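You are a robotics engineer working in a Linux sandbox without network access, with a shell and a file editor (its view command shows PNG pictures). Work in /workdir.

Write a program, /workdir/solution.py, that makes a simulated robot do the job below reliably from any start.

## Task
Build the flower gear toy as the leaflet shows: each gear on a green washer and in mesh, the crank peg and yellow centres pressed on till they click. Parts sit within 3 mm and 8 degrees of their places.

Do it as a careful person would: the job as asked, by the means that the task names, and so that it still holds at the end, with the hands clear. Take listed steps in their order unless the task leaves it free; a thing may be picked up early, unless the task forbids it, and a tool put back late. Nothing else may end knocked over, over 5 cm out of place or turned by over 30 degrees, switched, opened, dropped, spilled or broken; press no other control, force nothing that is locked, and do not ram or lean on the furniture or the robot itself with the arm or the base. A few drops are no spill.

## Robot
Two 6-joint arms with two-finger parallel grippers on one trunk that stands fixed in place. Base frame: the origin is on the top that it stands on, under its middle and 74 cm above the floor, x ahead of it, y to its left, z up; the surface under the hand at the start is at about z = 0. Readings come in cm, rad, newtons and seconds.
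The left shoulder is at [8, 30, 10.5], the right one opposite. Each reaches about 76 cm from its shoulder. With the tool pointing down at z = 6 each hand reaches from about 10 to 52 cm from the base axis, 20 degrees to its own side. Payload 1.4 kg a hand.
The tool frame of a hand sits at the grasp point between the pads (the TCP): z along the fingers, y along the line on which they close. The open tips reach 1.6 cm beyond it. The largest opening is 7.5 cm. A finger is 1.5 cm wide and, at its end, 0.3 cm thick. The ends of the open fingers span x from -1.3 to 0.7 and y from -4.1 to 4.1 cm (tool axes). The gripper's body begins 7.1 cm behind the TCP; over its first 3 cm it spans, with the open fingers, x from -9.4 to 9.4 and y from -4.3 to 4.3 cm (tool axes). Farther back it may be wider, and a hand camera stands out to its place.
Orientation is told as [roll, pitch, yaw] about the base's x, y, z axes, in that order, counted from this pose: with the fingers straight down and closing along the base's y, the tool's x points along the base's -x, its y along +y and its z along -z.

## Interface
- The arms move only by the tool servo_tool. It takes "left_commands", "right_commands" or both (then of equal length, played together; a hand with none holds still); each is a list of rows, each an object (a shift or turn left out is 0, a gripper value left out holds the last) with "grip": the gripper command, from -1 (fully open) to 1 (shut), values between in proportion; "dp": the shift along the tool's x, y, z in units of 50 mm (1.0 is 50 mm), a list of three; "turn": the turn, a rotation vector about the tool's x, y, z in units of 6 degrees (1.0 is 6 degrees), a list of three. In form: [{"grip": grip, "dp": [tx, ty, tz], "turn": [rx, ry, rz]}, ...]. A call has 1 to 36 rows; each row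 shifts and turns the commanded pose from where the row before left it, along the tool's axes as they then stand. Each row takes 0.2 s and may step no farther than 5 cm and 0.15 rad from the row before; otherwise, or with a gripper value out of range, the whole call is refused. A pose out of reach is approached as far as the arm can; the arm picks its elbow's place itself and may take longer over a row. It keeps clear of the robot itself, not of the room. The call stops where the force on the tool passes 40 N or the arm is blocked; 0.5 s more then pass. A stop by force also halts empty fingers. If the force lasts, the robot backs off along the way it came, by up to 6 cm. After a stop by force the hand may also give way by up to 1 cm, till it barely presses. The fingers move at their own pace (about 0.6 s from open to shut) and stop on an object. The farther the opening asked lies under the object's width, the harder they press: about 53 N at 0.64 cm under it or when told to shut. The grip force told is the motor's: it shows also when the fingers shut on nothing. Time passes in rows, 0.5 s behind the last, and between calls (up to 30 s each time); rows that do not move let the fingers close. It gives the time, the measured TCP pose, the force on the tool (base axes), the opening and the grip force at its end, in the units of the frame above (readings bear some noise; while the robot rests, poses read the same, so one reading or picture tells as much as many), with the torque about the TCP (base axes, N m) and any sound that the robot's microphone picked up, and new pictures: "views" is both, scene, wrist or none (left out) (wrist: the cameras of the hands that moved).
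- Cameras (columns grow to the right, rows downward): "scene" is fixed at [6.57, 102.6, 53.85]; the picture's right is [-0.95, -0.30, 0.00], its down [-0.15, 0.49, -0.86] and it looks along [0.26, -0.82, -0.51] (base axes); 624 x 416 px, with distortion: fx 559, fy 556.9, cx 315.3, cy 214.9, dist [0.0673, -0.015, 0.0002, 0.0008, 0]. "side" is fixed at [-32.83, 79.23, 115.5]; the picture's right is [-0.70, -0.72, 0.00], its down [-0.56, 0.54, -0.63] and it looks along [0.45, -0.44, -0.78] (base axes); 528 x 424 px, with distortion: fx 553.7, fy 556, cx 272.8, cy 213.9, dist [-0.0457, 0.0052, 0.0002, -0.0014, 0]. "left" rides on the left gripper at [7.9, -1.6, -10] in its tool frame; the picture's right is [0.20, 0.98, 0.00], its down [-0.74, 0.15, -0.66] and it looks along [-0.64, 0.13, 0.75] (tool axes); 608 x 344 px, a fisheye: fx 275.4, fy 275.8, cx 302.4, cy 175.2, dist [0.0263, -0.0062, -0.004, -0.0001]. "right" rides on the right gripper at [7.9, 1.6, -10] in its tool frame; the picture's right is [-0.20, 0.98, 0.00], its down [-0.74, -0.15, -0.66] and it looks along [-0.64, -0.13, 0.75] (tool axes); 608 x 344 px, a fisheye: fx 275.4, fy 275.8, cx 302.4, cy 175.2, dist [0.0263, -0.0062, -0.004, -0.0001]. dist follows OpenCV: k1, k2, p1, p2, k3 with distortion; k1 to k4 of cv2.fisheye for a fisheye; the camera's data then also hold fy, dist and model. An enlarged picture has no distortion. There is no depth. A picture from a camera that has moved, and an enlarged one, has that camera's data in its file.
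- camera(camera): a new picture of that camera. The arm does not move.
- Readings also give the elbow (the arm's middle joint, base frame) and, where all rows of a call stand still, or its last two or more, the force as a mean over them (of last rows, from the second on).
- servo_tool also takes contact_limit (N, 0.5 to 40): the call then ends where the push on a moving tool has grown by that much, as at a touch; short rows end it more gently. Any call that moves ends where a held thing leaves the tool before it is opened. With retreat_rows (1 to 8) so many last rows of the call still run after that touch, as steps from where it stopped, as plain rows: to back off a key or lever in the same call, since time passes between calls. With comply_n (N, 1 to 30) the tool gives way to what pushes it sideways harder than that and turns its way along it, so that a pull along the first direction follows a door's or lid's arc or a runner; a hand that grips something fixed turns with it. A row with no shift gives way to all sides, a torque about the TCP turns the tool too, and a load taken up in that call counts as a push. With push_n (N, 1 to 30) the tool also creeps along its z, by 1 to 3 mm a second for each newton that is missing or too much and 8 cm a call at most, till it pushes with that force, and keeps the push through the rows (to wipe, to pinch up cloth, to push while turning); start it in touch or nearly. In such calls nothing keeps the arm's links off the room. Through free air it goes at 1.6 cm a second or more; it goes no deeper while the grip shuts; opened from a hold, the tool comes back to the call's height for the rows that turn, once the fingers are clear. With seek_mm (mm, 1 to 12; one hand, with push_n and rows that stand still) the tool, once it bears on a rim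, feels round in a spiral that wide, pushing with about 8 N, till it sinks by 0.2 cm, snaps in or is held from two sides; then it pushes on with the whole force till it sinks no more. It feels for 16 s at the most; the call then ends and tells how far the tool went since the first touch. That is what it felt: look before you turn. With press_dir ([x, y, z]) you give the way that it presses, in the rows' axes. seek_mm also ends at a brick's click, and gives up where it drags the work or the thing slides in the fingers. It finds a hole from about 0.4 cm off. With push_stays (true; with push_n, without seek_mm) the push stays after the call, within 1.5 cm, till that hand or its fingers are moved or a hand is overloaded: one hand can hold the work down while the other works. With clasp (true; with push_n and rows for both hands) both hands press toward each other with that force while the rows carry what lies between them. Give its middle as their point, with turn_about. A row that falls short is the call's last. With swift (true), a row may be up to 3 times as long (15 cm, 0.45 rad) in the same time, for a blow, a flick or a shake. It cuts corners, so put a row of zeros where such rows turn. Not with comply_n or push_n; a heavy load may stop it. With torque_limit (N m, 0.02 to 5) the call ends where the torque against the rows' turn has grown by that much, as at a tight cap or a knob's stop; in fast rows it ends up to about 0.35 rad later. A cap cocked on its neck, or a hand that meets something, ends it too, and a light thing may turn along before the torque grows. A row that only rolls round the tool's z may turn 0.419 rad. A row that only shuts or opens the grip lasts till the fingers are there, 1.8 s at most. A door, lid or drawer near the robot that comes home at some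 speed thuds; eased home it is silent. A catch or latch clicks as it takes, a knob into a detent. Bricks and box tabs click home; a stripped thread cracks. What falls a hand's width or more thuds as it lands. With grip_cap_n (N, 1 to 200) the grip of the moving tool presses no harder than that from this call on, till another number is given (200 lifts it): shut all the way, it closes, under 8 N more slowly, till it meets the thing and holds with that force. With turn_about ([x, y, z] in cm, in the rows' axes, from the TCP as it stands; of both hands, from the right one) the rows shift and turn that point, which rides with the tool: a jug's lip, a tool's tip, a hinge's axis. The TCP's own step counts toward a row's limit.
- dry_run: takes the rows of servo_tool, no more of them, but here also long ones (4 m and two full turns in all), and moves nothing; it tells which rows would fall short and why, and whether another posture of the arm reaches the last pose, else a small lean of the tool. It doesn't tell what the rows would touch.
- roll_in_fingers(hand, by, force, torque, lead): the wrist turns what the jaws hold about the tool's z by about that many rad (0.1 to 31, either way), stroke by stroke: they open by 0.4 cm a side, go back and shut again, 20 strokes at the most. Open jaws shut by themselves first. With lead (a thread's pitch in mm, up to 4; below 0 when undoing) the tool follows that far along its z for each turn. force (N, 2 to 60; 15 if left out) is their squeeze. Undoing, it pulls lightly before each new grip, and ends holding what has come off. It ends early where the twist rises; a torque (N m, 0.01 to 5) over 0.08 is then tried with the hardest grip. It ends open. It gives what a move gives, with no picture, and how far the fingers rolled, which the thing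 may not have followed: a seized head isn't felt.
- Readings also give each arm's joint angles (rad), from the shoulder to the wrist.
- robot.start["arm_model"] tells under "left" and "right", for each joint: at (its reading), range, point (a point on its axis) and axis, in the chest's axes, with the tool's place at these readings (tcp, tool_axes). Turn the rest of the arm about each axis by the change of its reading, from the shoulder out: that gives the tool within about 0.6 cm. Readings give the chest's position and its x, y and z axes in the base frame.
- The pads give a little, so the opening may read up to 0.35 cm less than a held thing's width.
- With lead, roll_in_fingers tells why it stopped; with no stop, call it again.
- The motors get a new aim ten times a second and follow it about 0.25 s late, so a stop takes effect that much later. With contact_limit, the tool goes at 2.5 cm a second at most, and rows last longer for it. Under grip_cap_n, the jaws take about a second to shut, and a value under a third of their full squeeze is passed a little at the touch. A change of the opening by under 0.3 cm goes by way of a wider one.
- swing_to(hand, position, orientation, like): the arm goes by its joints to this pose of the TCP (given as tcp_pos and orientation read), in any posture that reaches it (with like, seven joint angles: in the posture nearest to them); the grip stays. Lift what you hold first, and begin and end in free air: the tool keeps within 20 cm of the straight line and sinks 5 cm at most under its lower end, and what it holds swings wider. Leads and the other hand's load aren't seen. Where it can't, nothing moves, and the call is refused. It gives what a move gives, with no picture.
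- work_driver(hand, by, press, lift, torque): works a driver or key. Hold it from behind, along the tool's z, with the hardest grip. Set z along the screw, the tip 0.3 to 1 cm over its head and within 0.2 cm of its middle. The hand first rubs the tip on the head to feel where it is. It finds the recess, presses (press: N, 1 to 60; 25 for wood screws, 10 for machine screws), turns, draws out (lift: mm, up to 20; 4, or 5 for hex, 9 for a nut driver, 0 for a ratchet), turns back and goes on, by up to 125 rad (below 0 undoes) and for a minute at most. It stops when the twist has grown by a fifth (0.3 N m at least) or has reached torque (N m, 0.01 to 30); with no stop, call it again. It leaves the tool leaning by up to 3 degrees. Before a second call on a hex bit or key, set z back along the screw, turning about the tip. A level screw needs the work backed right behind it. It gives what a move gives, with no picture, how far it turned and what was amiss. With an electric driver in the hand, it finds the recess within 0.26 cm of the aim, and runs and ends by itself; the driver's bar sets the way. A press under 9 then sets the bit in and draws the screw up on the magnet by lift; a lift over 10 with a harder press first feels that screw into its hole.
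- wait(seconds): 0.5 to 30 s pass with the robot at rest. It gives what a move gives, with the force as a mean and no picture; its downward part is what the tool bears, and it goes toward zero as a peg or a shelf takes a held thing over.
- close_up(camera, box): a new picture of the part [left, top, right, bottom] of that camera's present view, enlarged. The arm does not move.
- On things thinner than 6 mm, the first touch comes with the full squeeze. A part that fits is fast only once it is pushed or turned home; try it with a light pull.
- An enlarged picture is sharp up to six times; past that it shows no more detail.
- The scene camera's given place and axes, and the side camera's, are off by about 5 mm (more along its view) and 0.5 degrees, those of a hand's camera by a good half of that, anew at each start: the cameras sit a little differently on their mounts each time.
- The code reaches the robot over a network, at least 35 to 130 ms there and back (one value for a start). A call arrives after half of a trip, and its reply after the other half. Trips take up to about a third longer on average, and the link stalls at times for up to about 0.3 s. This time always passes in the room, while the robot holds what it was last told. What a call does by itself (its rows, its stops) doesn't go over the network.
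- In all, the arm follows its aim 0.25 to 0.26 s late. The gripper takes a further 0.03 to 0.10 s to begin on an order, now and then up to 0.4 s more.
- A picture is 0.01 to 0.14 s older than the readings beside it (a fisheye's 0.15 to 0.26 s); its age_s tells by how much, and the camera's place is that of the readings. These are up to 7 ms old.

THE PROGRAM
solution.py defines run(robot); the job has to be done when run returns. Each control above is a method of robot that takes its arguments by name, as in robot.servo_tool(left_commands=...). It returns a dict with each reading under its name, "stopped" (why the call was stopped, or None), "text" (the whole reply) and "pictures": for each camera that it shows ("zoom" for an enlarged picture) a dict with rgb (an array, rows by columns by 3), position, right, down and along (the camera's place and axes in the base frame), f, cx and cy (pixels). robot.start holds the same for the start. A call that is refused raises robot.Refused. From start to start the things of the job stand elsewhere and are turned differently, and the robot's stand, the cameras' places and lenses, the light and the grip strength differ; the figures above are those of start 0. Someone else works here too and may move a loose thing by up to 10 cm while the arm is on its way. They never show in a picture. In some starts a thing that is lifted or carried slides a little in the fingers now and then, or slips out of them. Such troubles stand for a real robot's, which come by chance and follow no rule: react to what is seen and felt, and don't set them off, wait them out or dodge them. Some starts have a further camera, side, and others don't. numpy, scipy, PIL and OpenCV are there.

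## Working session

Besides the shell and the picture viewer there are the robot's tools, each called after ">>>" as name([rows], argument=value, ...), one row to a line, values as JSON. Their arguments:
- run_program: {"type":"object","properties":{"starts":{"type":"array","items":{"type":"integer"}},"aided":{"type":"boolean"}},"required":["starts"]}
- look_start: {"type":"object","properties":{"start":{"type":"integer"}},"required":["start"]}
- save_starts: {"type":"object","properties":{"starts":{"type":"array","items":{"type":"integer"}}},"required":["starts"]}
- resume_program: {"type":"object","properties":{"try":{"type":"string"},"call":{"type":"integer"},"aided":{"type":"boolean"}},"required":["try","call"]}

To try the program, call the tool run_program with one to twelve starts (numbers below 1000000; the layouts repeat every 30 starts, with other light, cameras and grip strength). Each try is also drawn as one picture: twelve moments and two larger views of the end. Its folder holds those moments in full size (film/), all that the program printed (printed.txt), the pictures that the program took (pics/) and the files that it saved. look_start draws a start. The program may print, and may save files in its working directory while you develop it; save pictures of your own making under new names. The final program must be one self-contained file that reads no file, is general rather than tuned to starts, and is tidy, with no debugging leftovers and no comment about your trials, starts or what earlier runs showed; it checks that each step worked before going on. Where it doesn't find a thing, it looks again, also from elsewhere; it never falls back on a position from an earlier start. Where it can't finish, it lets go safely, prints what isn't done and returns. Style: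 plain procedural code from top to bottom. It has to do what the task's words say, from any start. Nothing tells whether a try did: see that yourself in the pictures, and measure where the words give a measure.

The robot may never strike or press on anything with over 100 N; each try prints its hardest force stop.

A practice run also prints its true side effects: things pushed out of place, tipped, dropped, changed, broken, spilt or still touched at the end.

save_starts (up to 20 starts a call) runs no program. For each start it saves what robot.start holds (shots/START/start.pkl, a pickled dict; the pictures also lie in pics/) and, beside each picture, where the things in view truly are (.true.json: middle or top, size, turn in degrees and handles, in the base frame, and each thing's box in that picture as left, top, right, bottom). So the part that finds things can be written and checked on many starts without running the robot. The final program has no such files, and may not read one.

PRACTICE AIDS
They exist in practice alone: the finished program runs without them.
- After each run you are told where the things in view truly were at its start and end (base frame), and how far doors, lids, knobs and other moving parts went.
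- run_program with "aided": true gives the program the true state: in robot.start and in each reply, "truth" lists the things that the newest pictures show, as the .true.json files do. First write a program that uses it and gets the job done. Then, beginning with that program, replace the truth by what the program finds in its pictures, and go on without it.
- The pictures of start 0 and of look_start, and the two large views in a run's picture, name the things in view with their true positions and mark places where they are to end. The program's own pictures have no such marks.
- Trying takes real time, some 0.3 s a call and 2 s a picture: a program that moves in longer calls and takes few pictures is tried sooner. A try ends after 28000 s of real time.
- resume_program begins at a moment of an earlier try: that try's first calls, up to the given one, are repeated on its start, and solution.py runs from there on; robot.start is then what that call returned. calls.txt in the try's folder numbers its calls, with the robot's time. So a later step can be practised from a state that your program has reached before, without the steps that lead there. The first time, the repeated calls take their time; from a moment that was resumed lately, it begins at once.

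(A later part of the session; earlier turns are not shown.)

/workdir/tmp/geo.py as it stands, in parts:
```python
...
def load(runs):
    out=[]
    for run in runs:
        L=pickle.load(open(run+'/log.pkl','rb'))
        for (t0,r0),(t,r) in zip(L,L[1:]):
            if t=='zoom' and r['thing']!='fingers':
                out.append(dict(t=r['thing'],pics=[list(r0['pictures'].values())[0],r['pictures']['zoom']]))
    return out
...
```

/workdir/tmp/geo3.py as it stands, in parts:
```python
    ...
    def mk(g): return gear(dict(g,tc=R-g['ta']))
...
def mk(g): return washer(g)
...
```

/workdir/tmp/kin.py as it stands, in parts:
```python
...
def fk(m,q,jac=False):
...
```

View /workdir/tmp/a.png

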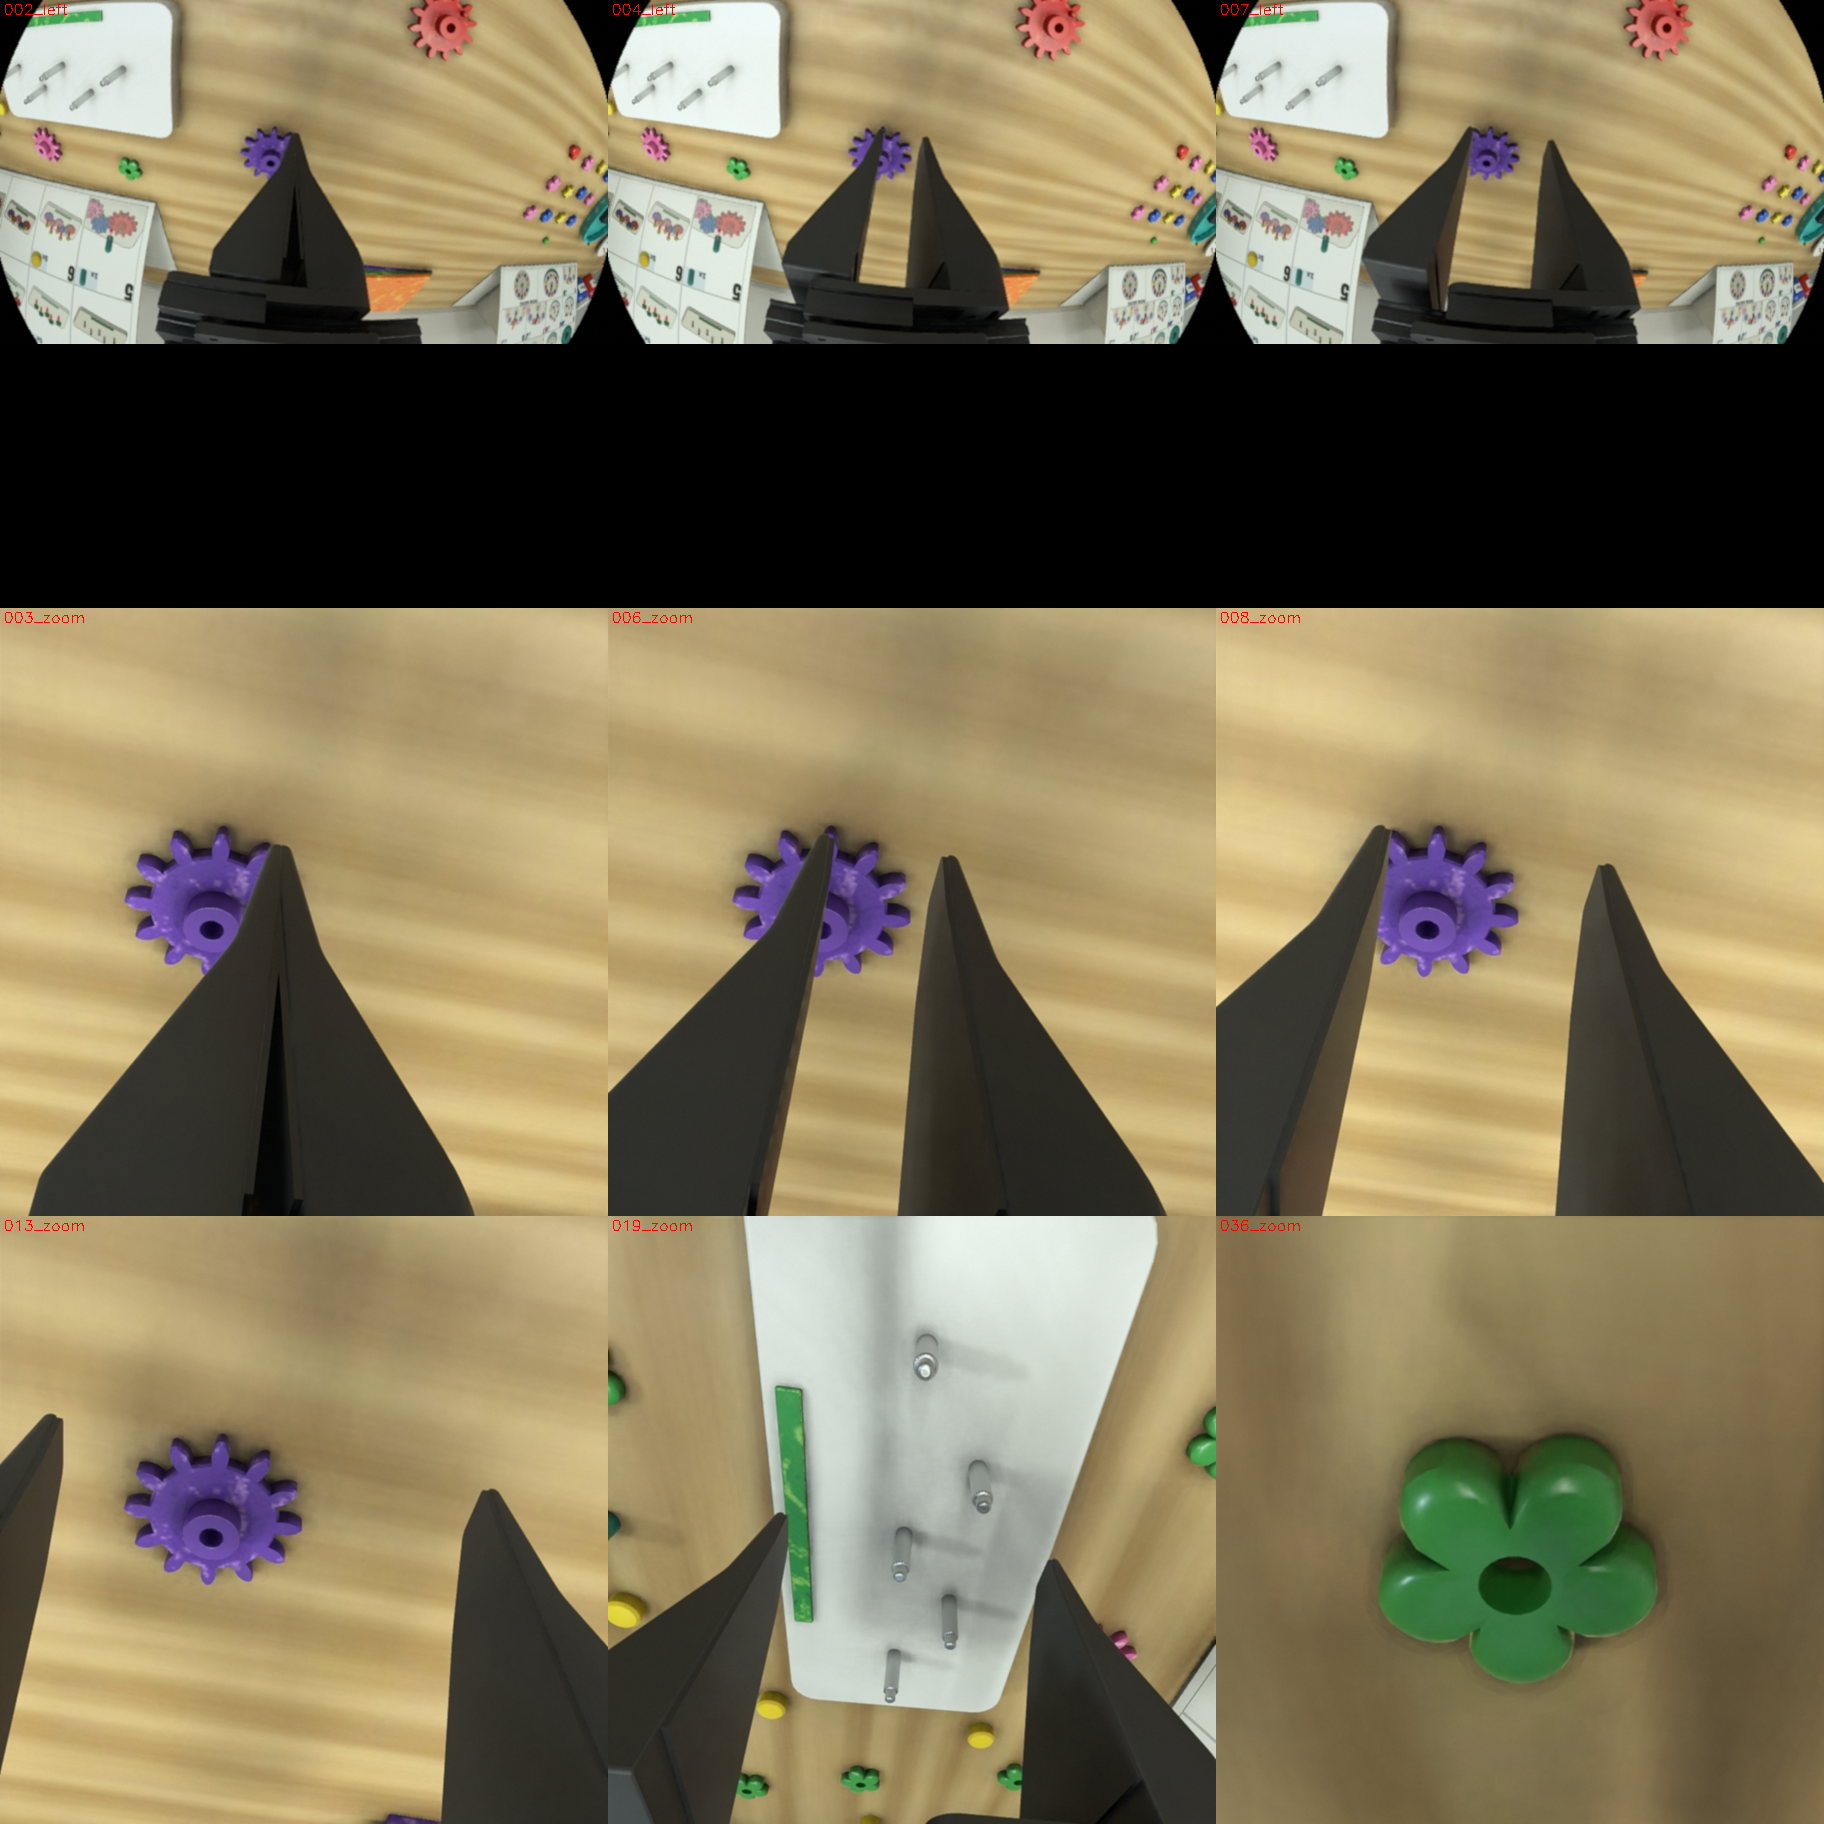

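```bash
cd /workdir; python3 -c "
import pickle,numpy as np
np.set_printoptions(precision=3,suppress=True,linewidth=150)
import sys;sys.path.insert(0,'tmp')
from kin import *
for s in (0,7):
  d=pickle.load(open(f'shots/{s}/start.pkl','rb'))
  print([k for k in d])
  for h in ('left','right'):
    m=d['arm_model'][h]
    for k,v in m.items(): print(k,np.array(v).tolist() if k!='joints' else v)
    m=mk(d,h)
    print(fk(m,np.array([0,0,0,0,np.pi/2,0]),True))
print(d['text'][:1500])
"; cat tmp/geo3.py; cat runs/007_start9/calls.txt | head -20
```

```text
['stopped', 'text', 'time_s', 'left_tcp_pos', 'left_orientation', 'left_wrist_force', 'left_torque', 'left_grip_width', 'left_finger_force', 'left_joint angles', 'left_elbow', 'right_tcp_pos', 'right_orientation', 'right_wrist_force', 'right_torque', 'right_grip_width', 'right_finger_force', 'right_joint angles', 'right_elbow', 'chest position', 'chest axes', 'pictures', 'arm_model']
at [0.00942, 0.4372, 0.0, 1.33029, 1.38649, 1.55823, 0.01169]
range [[-2.58309, 3.01942], [-1.53589, 2.05949], [0.0, 0.0], [0.03491, 3.05433], [-1.53589, 1.53589], [0.03491, 3.10669], [-2.05949, 2.05949]]
point [[6.0, 30.0, -4.09], [8.0, 29.98, 0.0], [8.0, 29.98, 0.0], [19.18, 29.87, 23.92], [44.37, 29.64, 25.02], [48.23, 29.6, 17.57], [44.24, 29.6, 14.09]]
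axis [[0.0, 0.0, -1.0], [0.0094, 1.0, 0.0], [0.0, 0.0, 0.0], [0.0094, 1.0, 0.0], [0.0094, 1.0, 0.0], [0.9999, -0.0094, -0.0122], [0.0123, 0.0124, 0.9998]]
slides [False, False, False, False, False, False, False]
tcp [39.68, 29.42, 1.05]
tool_axes [[-0.9999, -0.0023, 0.0124], [-0.0024, 0.9999, -0.0124], [-0.0123, -0.0124, -0.9998]]
(array([ 6.39 , 29.997, 85.423]), array([[ 1., -0., -0.],
       [ 0.,  1.,  0.],
       [ 0., -0.,  1.]]), array([[-0.003, 74.923, 48.519, 24.028, -0.   , -0.007],
       [-0.39 ,  0.002,  0.001,  0.   , 16.625, -4.399],
       [-0.   ,  1.61 ,  1.611, -4.391,  0.   ,  0.   ],
       [ 0.   , -0.   , -0.   , -0.   , -1.   ,  0.   ],
       [ 0.   ,  1.   ,  1.   ,  1.   , -0.   , -0.   ],
       [-1.   ,  0.   ,  0.   ,  0.   , -0.   , -1.   ]]))
at [0.00855, 0.45274, 0.0, 1.28788, 1.4214, 1.55753, 0.01152]
range [[-2.58309, 3.01942], [-1.53589, 2.05949], [0.0, 0.0], [0.03491, 3.05433], [-1.53589, 1.53589], [0.03491, 3.10669], [-2.05949, 2.05949]]
point [[6.0, -30.0, -4.09], [8.0, -29.98, 0.0], [8.0, -29.98, 0.0], [19.55, -29.88, 23.74], [44.71, -29.67, 25.52], [48.51, -29.64, 18.04], [44.48, -29.63, 14.59]]
axis [[0.0, 0.0, 1.0], [-0.0085, 1.0, 0.0], [0.0, 0.0, 0.0], [-0.0085, 1.0, 0.0], [-0.0085, 1.0, 0.0], [-0.9998, -0.0085, 0.0204], [-0.0205, 0.0132, -0.9997]]
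slides [False, False, False, False, False, False, False]
tcp [39.82, -29.44, 1.58]
tool_axes [[-0.9998, 0.0031, 0.0206], [0.0034, 0.9999, 0.0131], [-0.0205, 0.0132, -0.9997]]
(array([  6.394, -29.999,  85.436]), array([[ 1., -0., -0.],
       [ 0.,  1.,  0.],
       [ 0., -0.,  1.]]), array([[ -0.001,  74.936,  48.535,  24.037,  -0.001,  -0.004],
       [  0.394,  -0.004,  -0.002,  -0.001, -16.636,   4.392],
       [  0.   ,   1.606,   1.609,  -4.398,   0.003,  -0.   ],
       [  0.   ,   0.   ,   0.   ,   0.   ,   1.   ,  -0.   ],
       [  0.   ,   1.   ,   1.   ,   1.   ,  -0.   ,   0.   ],
       [  1.   ,   0.   ,  -0.   ,  -0.   ,   0.   ,   1.   ]]))
['stopped', 'text', 'time_s', 'left_tcp_pos', 'left_orientation', 'left_wrist_force', 'left_torque', 'left_grip_width', 'left_finger_force', 'left_joint angles', 'left_elbow', 'right_tcp_pos', 'right_orientation', 'right_wrist_force', 'right_torque', 'right_grip_width', 'right_finger_force', 'right_joint angles', 'right_elbow', 'chest position', 'chest axes', 'pictures', 'arm_model']
at [0.0089, 0.43878, 0.0, 1.3261, 1.38021, 1.56032, 0.00855]
range [[-2.58309, 3.01942], [-1.53589, 2.05949], [0.0, 0.0], [0.03491, 3.05433], [-1.53589, 1.53589], [0.03491, 3.10669], [-2.05949, 2.05949]]
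point [[6.0, 30.0, -4.09], [8.0, 29.98, 0.0], [8.0, 29.98, 0.0], [19.21, 29.88, 23.9], [44.41, 29.65, 25.07], [48.33, 29.62, 17.65], [44.37, 29.62, 14.14]]
axis [[0.0, 0.0, -1.0], [0.0089, 1.0, 0.0], [0.0, 0.0, 0.0], [0.0089, 1.0, 0.0], [0.0089, 1.0, 0.0], [1.0, -0.0089, -0.0035], [0.0035, 0.0105, 0.9999]]
slides [False, False, False, False, False, False, False]
tcp [39.93, 29.48, 1.05]
tool_axes [[-1.0, 0.0003, 0.0035], [0.0003, 0.9999, -0.0105], [-0.0035, -0.0105, -0.9999]]
(array([ 6.381, 29.994, 85.438]), array([[ 1.,  0., -0.],
       [-0.,  1., -0.],
       [ 0.,  0.,  1.]]), array([[-0.006, 74.938, 48.539, 24.037, -0.   , -0.004],
       [-0.381,  0.   ,  0.   ,  0.   , 16.631, -4.394],
       [-0.   ,  1.619,  1.614, -4.394,  0.003, -0.   ],
       [ 0.   , -0.   , -0.   , -0.   , -1.   ,  0.   ],
       [ 0.   ,  1.   ,  1.   ,  1.   , -0.   ,  0.   ],
       [-1.   ,  0.   ,  0.   ,  0.   ,  0.   , -1.   ]]))
at [0.00733, 0.45221, 0.0, 1.28788, 1.41721, 1.55718, 0.01082]
range [[-2.58309, 3.01942], [-1.53589, 2.05949], [0.0, 0.0], [0.03491, 3.05433], [-1.53589, 1.53589], [0.03491, 3.10669], [-2.05949, 2.05949]]
point [[6.0, -30.0, -4.09], [8.0, -29.98, 0.0], [8.0, -29.98, 0.0], [19.53, -29.9, 23.75], [44.69, -29.72, 25.54], [48.53, -29.69, 18.08], [44.52, -29.67, 14.61]]
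axis [[0.0, 0.0, 1.0], [-0.0073, 1.0, 0.0], [0.0, 0.0, 0.0], [-0.0073, 1.0, 0.0], [-0.0073, 1.0, 0.0], [-0.9999, -0.0073, 0.0156], [-0.0157, 0.0135, -0.9998]]
slides [False, False, False, False, False, False, False]
tcp [39.92, -29.48, 1.58]
tool_axes [[-0.9999, 0.0035, 0.0157], [0.0037, 0.9999, 0.0134], [-0.0157, 0.0135, -0.9998]]
(array([  6.382, -30.002,  85.434]), array([[ 1.,  0., -0.],
       [-0.,  1., -0.],
       [ 0.,  0.,  1.]]), array([[  0.002,  74.934,  48.533,  24.034,  -0.001,   0.002],
       [  0.382,  -0.002,  -0.001,  -0.001, -16.634,   4.395],
       [ -0.   ,   1.619,   1.612,  -4.391,  -0.001,   0.   ],
       [  0.   ,   0.   ,   0.   ,   0.   ,   1.   ,  -0.   ],
       [  0.   ,   1.   ,   1.   ,   1.   ,  -0.   ,  -0.   ],
       [  1.   ,   0.   ,   0.   ,   0.   ,   0.   ,   1.   ]]))
time_s: 0.0
left_tcp_pos: [39.93, 29.47, 11.55]
left_orientation: [-0.01, 0.003, 0.0]
left_wrist_force: [-0.3, -0.6, 0.2]
left_torque: [-0.02, -0.04, -0.01]
left_grip_width: 7.5
left_finger_force: 0.2
left_joint angles: [0.009, 0.438, 0.0, 1.326, 1.381, 1.56, 0.009]
left_elbow: [18.93, 29.79, 34.38]
right_tcp_pos: [39.9, -29.49, 12.09]
right_orientation: [0.014, 0.016, -0.003]
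right_wrist_force: [-0.8, 0.3, 0.5]
right_torque: [0.0, 0.01, -0.01]
right_grip_width: 7.51
right_finger_force: 0.2
right_joint angles: [0.007, 0.452, 0.0, 1.288, 1.417, 1.557, 0.01]
right_elbow: [19.63, -30.17, 34.27]
chest position: [0.01, -0.01, 10.5]
chest axes: [[1.0, 0.0, 0.0], [0.0, 1.0, 0.0], [0.0, 0.0, 1.0]]
from geo import *
V0=load(['runs/007_start9','runs/007_start22'])
def init(v,col,zm,rad,n):
    pic=v['pics'][1];C=campose(pic)
    m=islike(col,pic['rgb']).astype(np.uint8);k,lab,st,ce=cv2.connectedComponentsWithStats(m)
    if k<2: return None
    i=1+st[1:,4].argmax()
    if st[i,4]<3000 or st[i,0]==0 or st[i,1]==0 or st[i,0]+st[i,2]>=608 or st[i,1]+st[i,3]>=608: return None
    d=C[:3,:3]@np.r_[(ce[i]-[pic['cx'],pic['cy']])/pic['f'],1];p=C[:3,3]+d*(zm-C[2,3])/d[2];p[2]=0
    M=inv(C)@T(np.eye(3),p)
    if n:
        a=np.arange(240)*np.pi/120;u=pixels(pic,app(M,ring(rad,rad,zm,n=240))).round().astype(int).clip(0,607)
        M=M@T(Rz(np.angle((m[u[:,1],u[:,0]]*np.exp(1j*n*a)).sum())/n),[0,0,0])
    return M
ims=[]
def do(name,size,cols,make,g,keys,zm,rad,n):
    V=[]
    for v in V0:
        if v['t']['name']!=name or (size and v['t']['size'][0]!=size): continue
        for c in cols:
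            M=init(v,c,zm,rad,n)
            if M is not None and c==cols[0]:
                g['col']=c;v=dict(v,pics=v['pics'][1:]);v['M']=fit(v['pics'],make(g),M,[25,15,10,5,3],.04,prior=[.1,.1,.1,3e4,3e4,30])[0];V.append(v)
    print(name,size,end=': ')
    if not V: return
    joint(make,g,keys,V,.03,reach=5,rounds=8)
    ims.append(draw(V[0]['pics'][0],make(g),V[0]['M'],V[0]['obs'][0],z=1))
    return g
for n,size,col in ((12,6.7,'purple'),(12,6.7,'red'),(10,5.7,'pink'),(8,4.7,'orange'),(8,4.7,'blue')):
    R=n/4+.35
    def mk(g): return gear(dict(g,tc=R-g['ta']))
    do('petal gear',size,[col],mk,dict(n=n,ch=.1,cb=.02,h=.8,H=1.9,rh=1.,rd=n/4-.55,ta=.6,tb=.3),['rd','ta','tb','h','ch','cb']+(['rh','H'] if n==8 else []),.5,n/4,n)
def mk(g): return washer(g)
do('leaf washer',0,['green'],mk,dict(rd=.9,h=.9,ta=.75,tb=.6,tc=1.,cb=.05,ch=.1),['ta','tb','tc','cb','ch'],.45,1.55,5)
do('flower centre',0,['yellow'],cyl,dict(r=1.,h=1.2,cb=.02,ch=.2,cz=.2),['ch','cz','cb'],.6,0,0)
do('crank peg',0,['teal'],cyl,dict(r=.7,h=3.4,cb=.02,ch=.2,cz=.2),['ch','cz','r','cb'],1.7,0,0)
while len(ims)%3: ims.append(ims[0]*0)
cv2.imwrite('tmp/a.png',np.vstack([np.hstack(ims[i:i+3]) for i in range(0,len(ims),3)]))
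1 1.1 s swing_to
2 3.1 s servo_tool
3 3.2 s close_up
4 5.0 s servo_tool
5 5.2 s close_up
6 7.0 s servo_tool
7 7.1 s close_up
8 8.9 s servo_tool
9 9.0 s close_up
10 10.9 s servo_tool
11 11.0 s close_up
12 15.2 s servo_tool
13 16.4 s servo_tool
14 16.5 s close_up
15 18.5 s servo_tool
16 18.6 s close_up
17 20.7 s servo_tool
18 20.8 s close_up
19 22.6 s servo_tool
20 22.7 s close_up
```

```bash
cd /workdir; cat tmp/geo.py | head -60; PYTHONPATH=tmp timeout 550 python3 tmp/geo3.py
```

```text
import pickle,sys;sys.path.insert(0,'tmp')
from vis0 import *
np.set_printoptions(precision=3,suppress=True,linewidth=200)
def joint(make,g,keys,views,step,reach=3,rounds=4):
    for rd in range(rounds):
        sh=make(g);A=np.zeros((len(keys),)*2);bb=np.zeros(len(keys));meds=[]
        shs=[make({**g,k:g[k]+1e-4}) for k in keys]
        for v in views:
            M,obs,r,_=fit(v['pics'],sh,v['M'],[reach],step);v['M']=M;v['obs']=obs
            res=lambda s,M:np.concatenate([((pixels(p,app(M,pts(s,oo)[0]))-e)*n).sum(1) for p,oo,e,n in obs])
            Jp=np.array([(res(sh,M@twist(1e-4*x))-r)/1e-4 for x in np.eye(6)]).T
            Jg=np.array([(res(s,M)-r)/1e-4 for s in shs]).T
            sg=max(1.5*np.median(np.abs(r)),.15);w=1/(1+(r/sg/2)**2)**2/sg**2;meds.append(np.median(abs(r)))
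            Hp=Jp.T@(Jp*w[:,None])+np.diag([.1,.1,.1,30,30,30]);C=Jg.T@(Jp*w[:,None])
            A+=Jg.T@(Jg*w[:,None])-C@np.linalg.solve(Hp,C.T);bb+=Jg.T@(w*r)-C@np.linalg.solve(Hp,Jp.T@(w*r))
        A+=np.eye(len(keys))*100
        d=-np.linalg.solve(A,bb)
        for k,x in zip(keys,d): g[k]+=x
    print(' '.join('%s=%.3f(%.3f)'%(k,g[k],s) for k,s in zip(keys,np.sqrt(np.diag(np.linalg.inv(A))))),'med',np.mean(meds).round(3),len(views))
    return g
def load(runs):
    out=[]
    for run in runs:
        L=pickle.load(open(run+'/log.pkl','rb'))
        for (t0,r0),(t,r) in zip(L,L[1:]):
            if t=='zoom' and r['thing']!='fingers':
                out.append(dict(t=r['thing'],pics=[list(r0['pictures'].values())[0],r['pictures']['zoom']]))
    return out
def board2(g):
    S=board(g);S[0]=('white',0,rrect(g['a'],g['b'],g['r'],g['h']));return S
if __name__=='__main__':
    V=[v for v in load(['runs/007_start9','runs/007_start22']) if v['t']['name']=='gear board']
    g=dict(GB)
    for v in V:
        b=v['t'];B=T(Rz(np.radians(b['yaw'])),[*b['centre'][:2],0])
        v['M']=fit(v['pics'][:1],board2(g)[:2],inv(campose(v['pics'][0]))@B,[30,20,10,5,3],.25)[0]
    g=joint(lambda g:board2(g)[:2],g,['b','r','sa','sb','sx','sy','st'],V,.15)
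    K=['b','r','sa','sb','sx','sy','st']+[a+str(i) for i in range(5) for a in 'xy']+['pr','ph','tr','th']
    g=joint(board2,g,K,V,.12,reach=8,rounds=3)
    g=joint(board2,g,K,V,.12,reach=3)
    ims=[draw(v['pics'][1],board2(g),v['M'],v['obs'][1],z=1.5) for v in (V[2],V[10])]
    cv2.imwrite('tmp/a.png',np.hstack(ims))Traceback (most recent call last):
  File "/workdir/tmp/geo3.py", line 1, in <module>
    from geo import *
  File "/workdir/tmp/geo.py", line 2, in <module>
    from vis0 import *
  File "/workdir/tmp/vis0.py", line 1, in <module>
    import numpy as np, cv2
ModuleNotFoundError: No module named 'cv2'
```

```bash
cd /workdir; echo $PYTHONPATH; timeout 550 python3 tmp/geo3.py
```

```text
petal gear 6.7: rd=2.406(0.002) ta=0.716(0.008) tb=0.328(0.001) h=0.635(0.015) ch=-0.030(0.014) cb=0.008(0.006) med 0.282 2
petal gear 6.7: rd=2.407(0.002) ta=0.720(0.009) tb=0.313(0.003) h=0.690(0.005) ch=-0.019(0.003) cb=-0.001(0.003) med 0.835 3
petal gear 5.7: rd=1.903(0.002) ta=0.684(0.004) tb=0.319(0.001) h=0.825(0.071) ch=0.075(0.071) cb=0.058(0.003) med 0.413 3
petal gear 4.7: rd=1.421(0.004) ta=0.646(0.006) tb=0.315(0.002) h=0.809(0.071) ch=0.091(0.071) cb=0.006(0.010) rh=1.032(0.006) H=1.812(0.014) med 0.342 1
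petal gear 4.7: leaf washer 0: ta=0.705(0.030) tb=0.694(0.029) tc=1.139(0.049) cb=0.277(0.072) ch=0.005(0.071) med 0.407 9
flower centre 0: ch=0.138(0.004) cz=0.186(0.006) cb=0.182(0.006) med 0.138 9
crank peg 0: ch=0.230(0.030) cz=0.220(0.028) r=0.715(0.020) cb=0.030(0.091) med nan 6
numpy/_core/fromnumeric.py:3860: RuntimeWarning: Mean of empty slice.
  return _methods._mean(a, axis=axis, dtype=dtype,
numpy/_core/_methods.py:144: RuntimeWarning: invalid value encountered in scalar divide
  ret = ret.dtype.type(ret / rcount)
```

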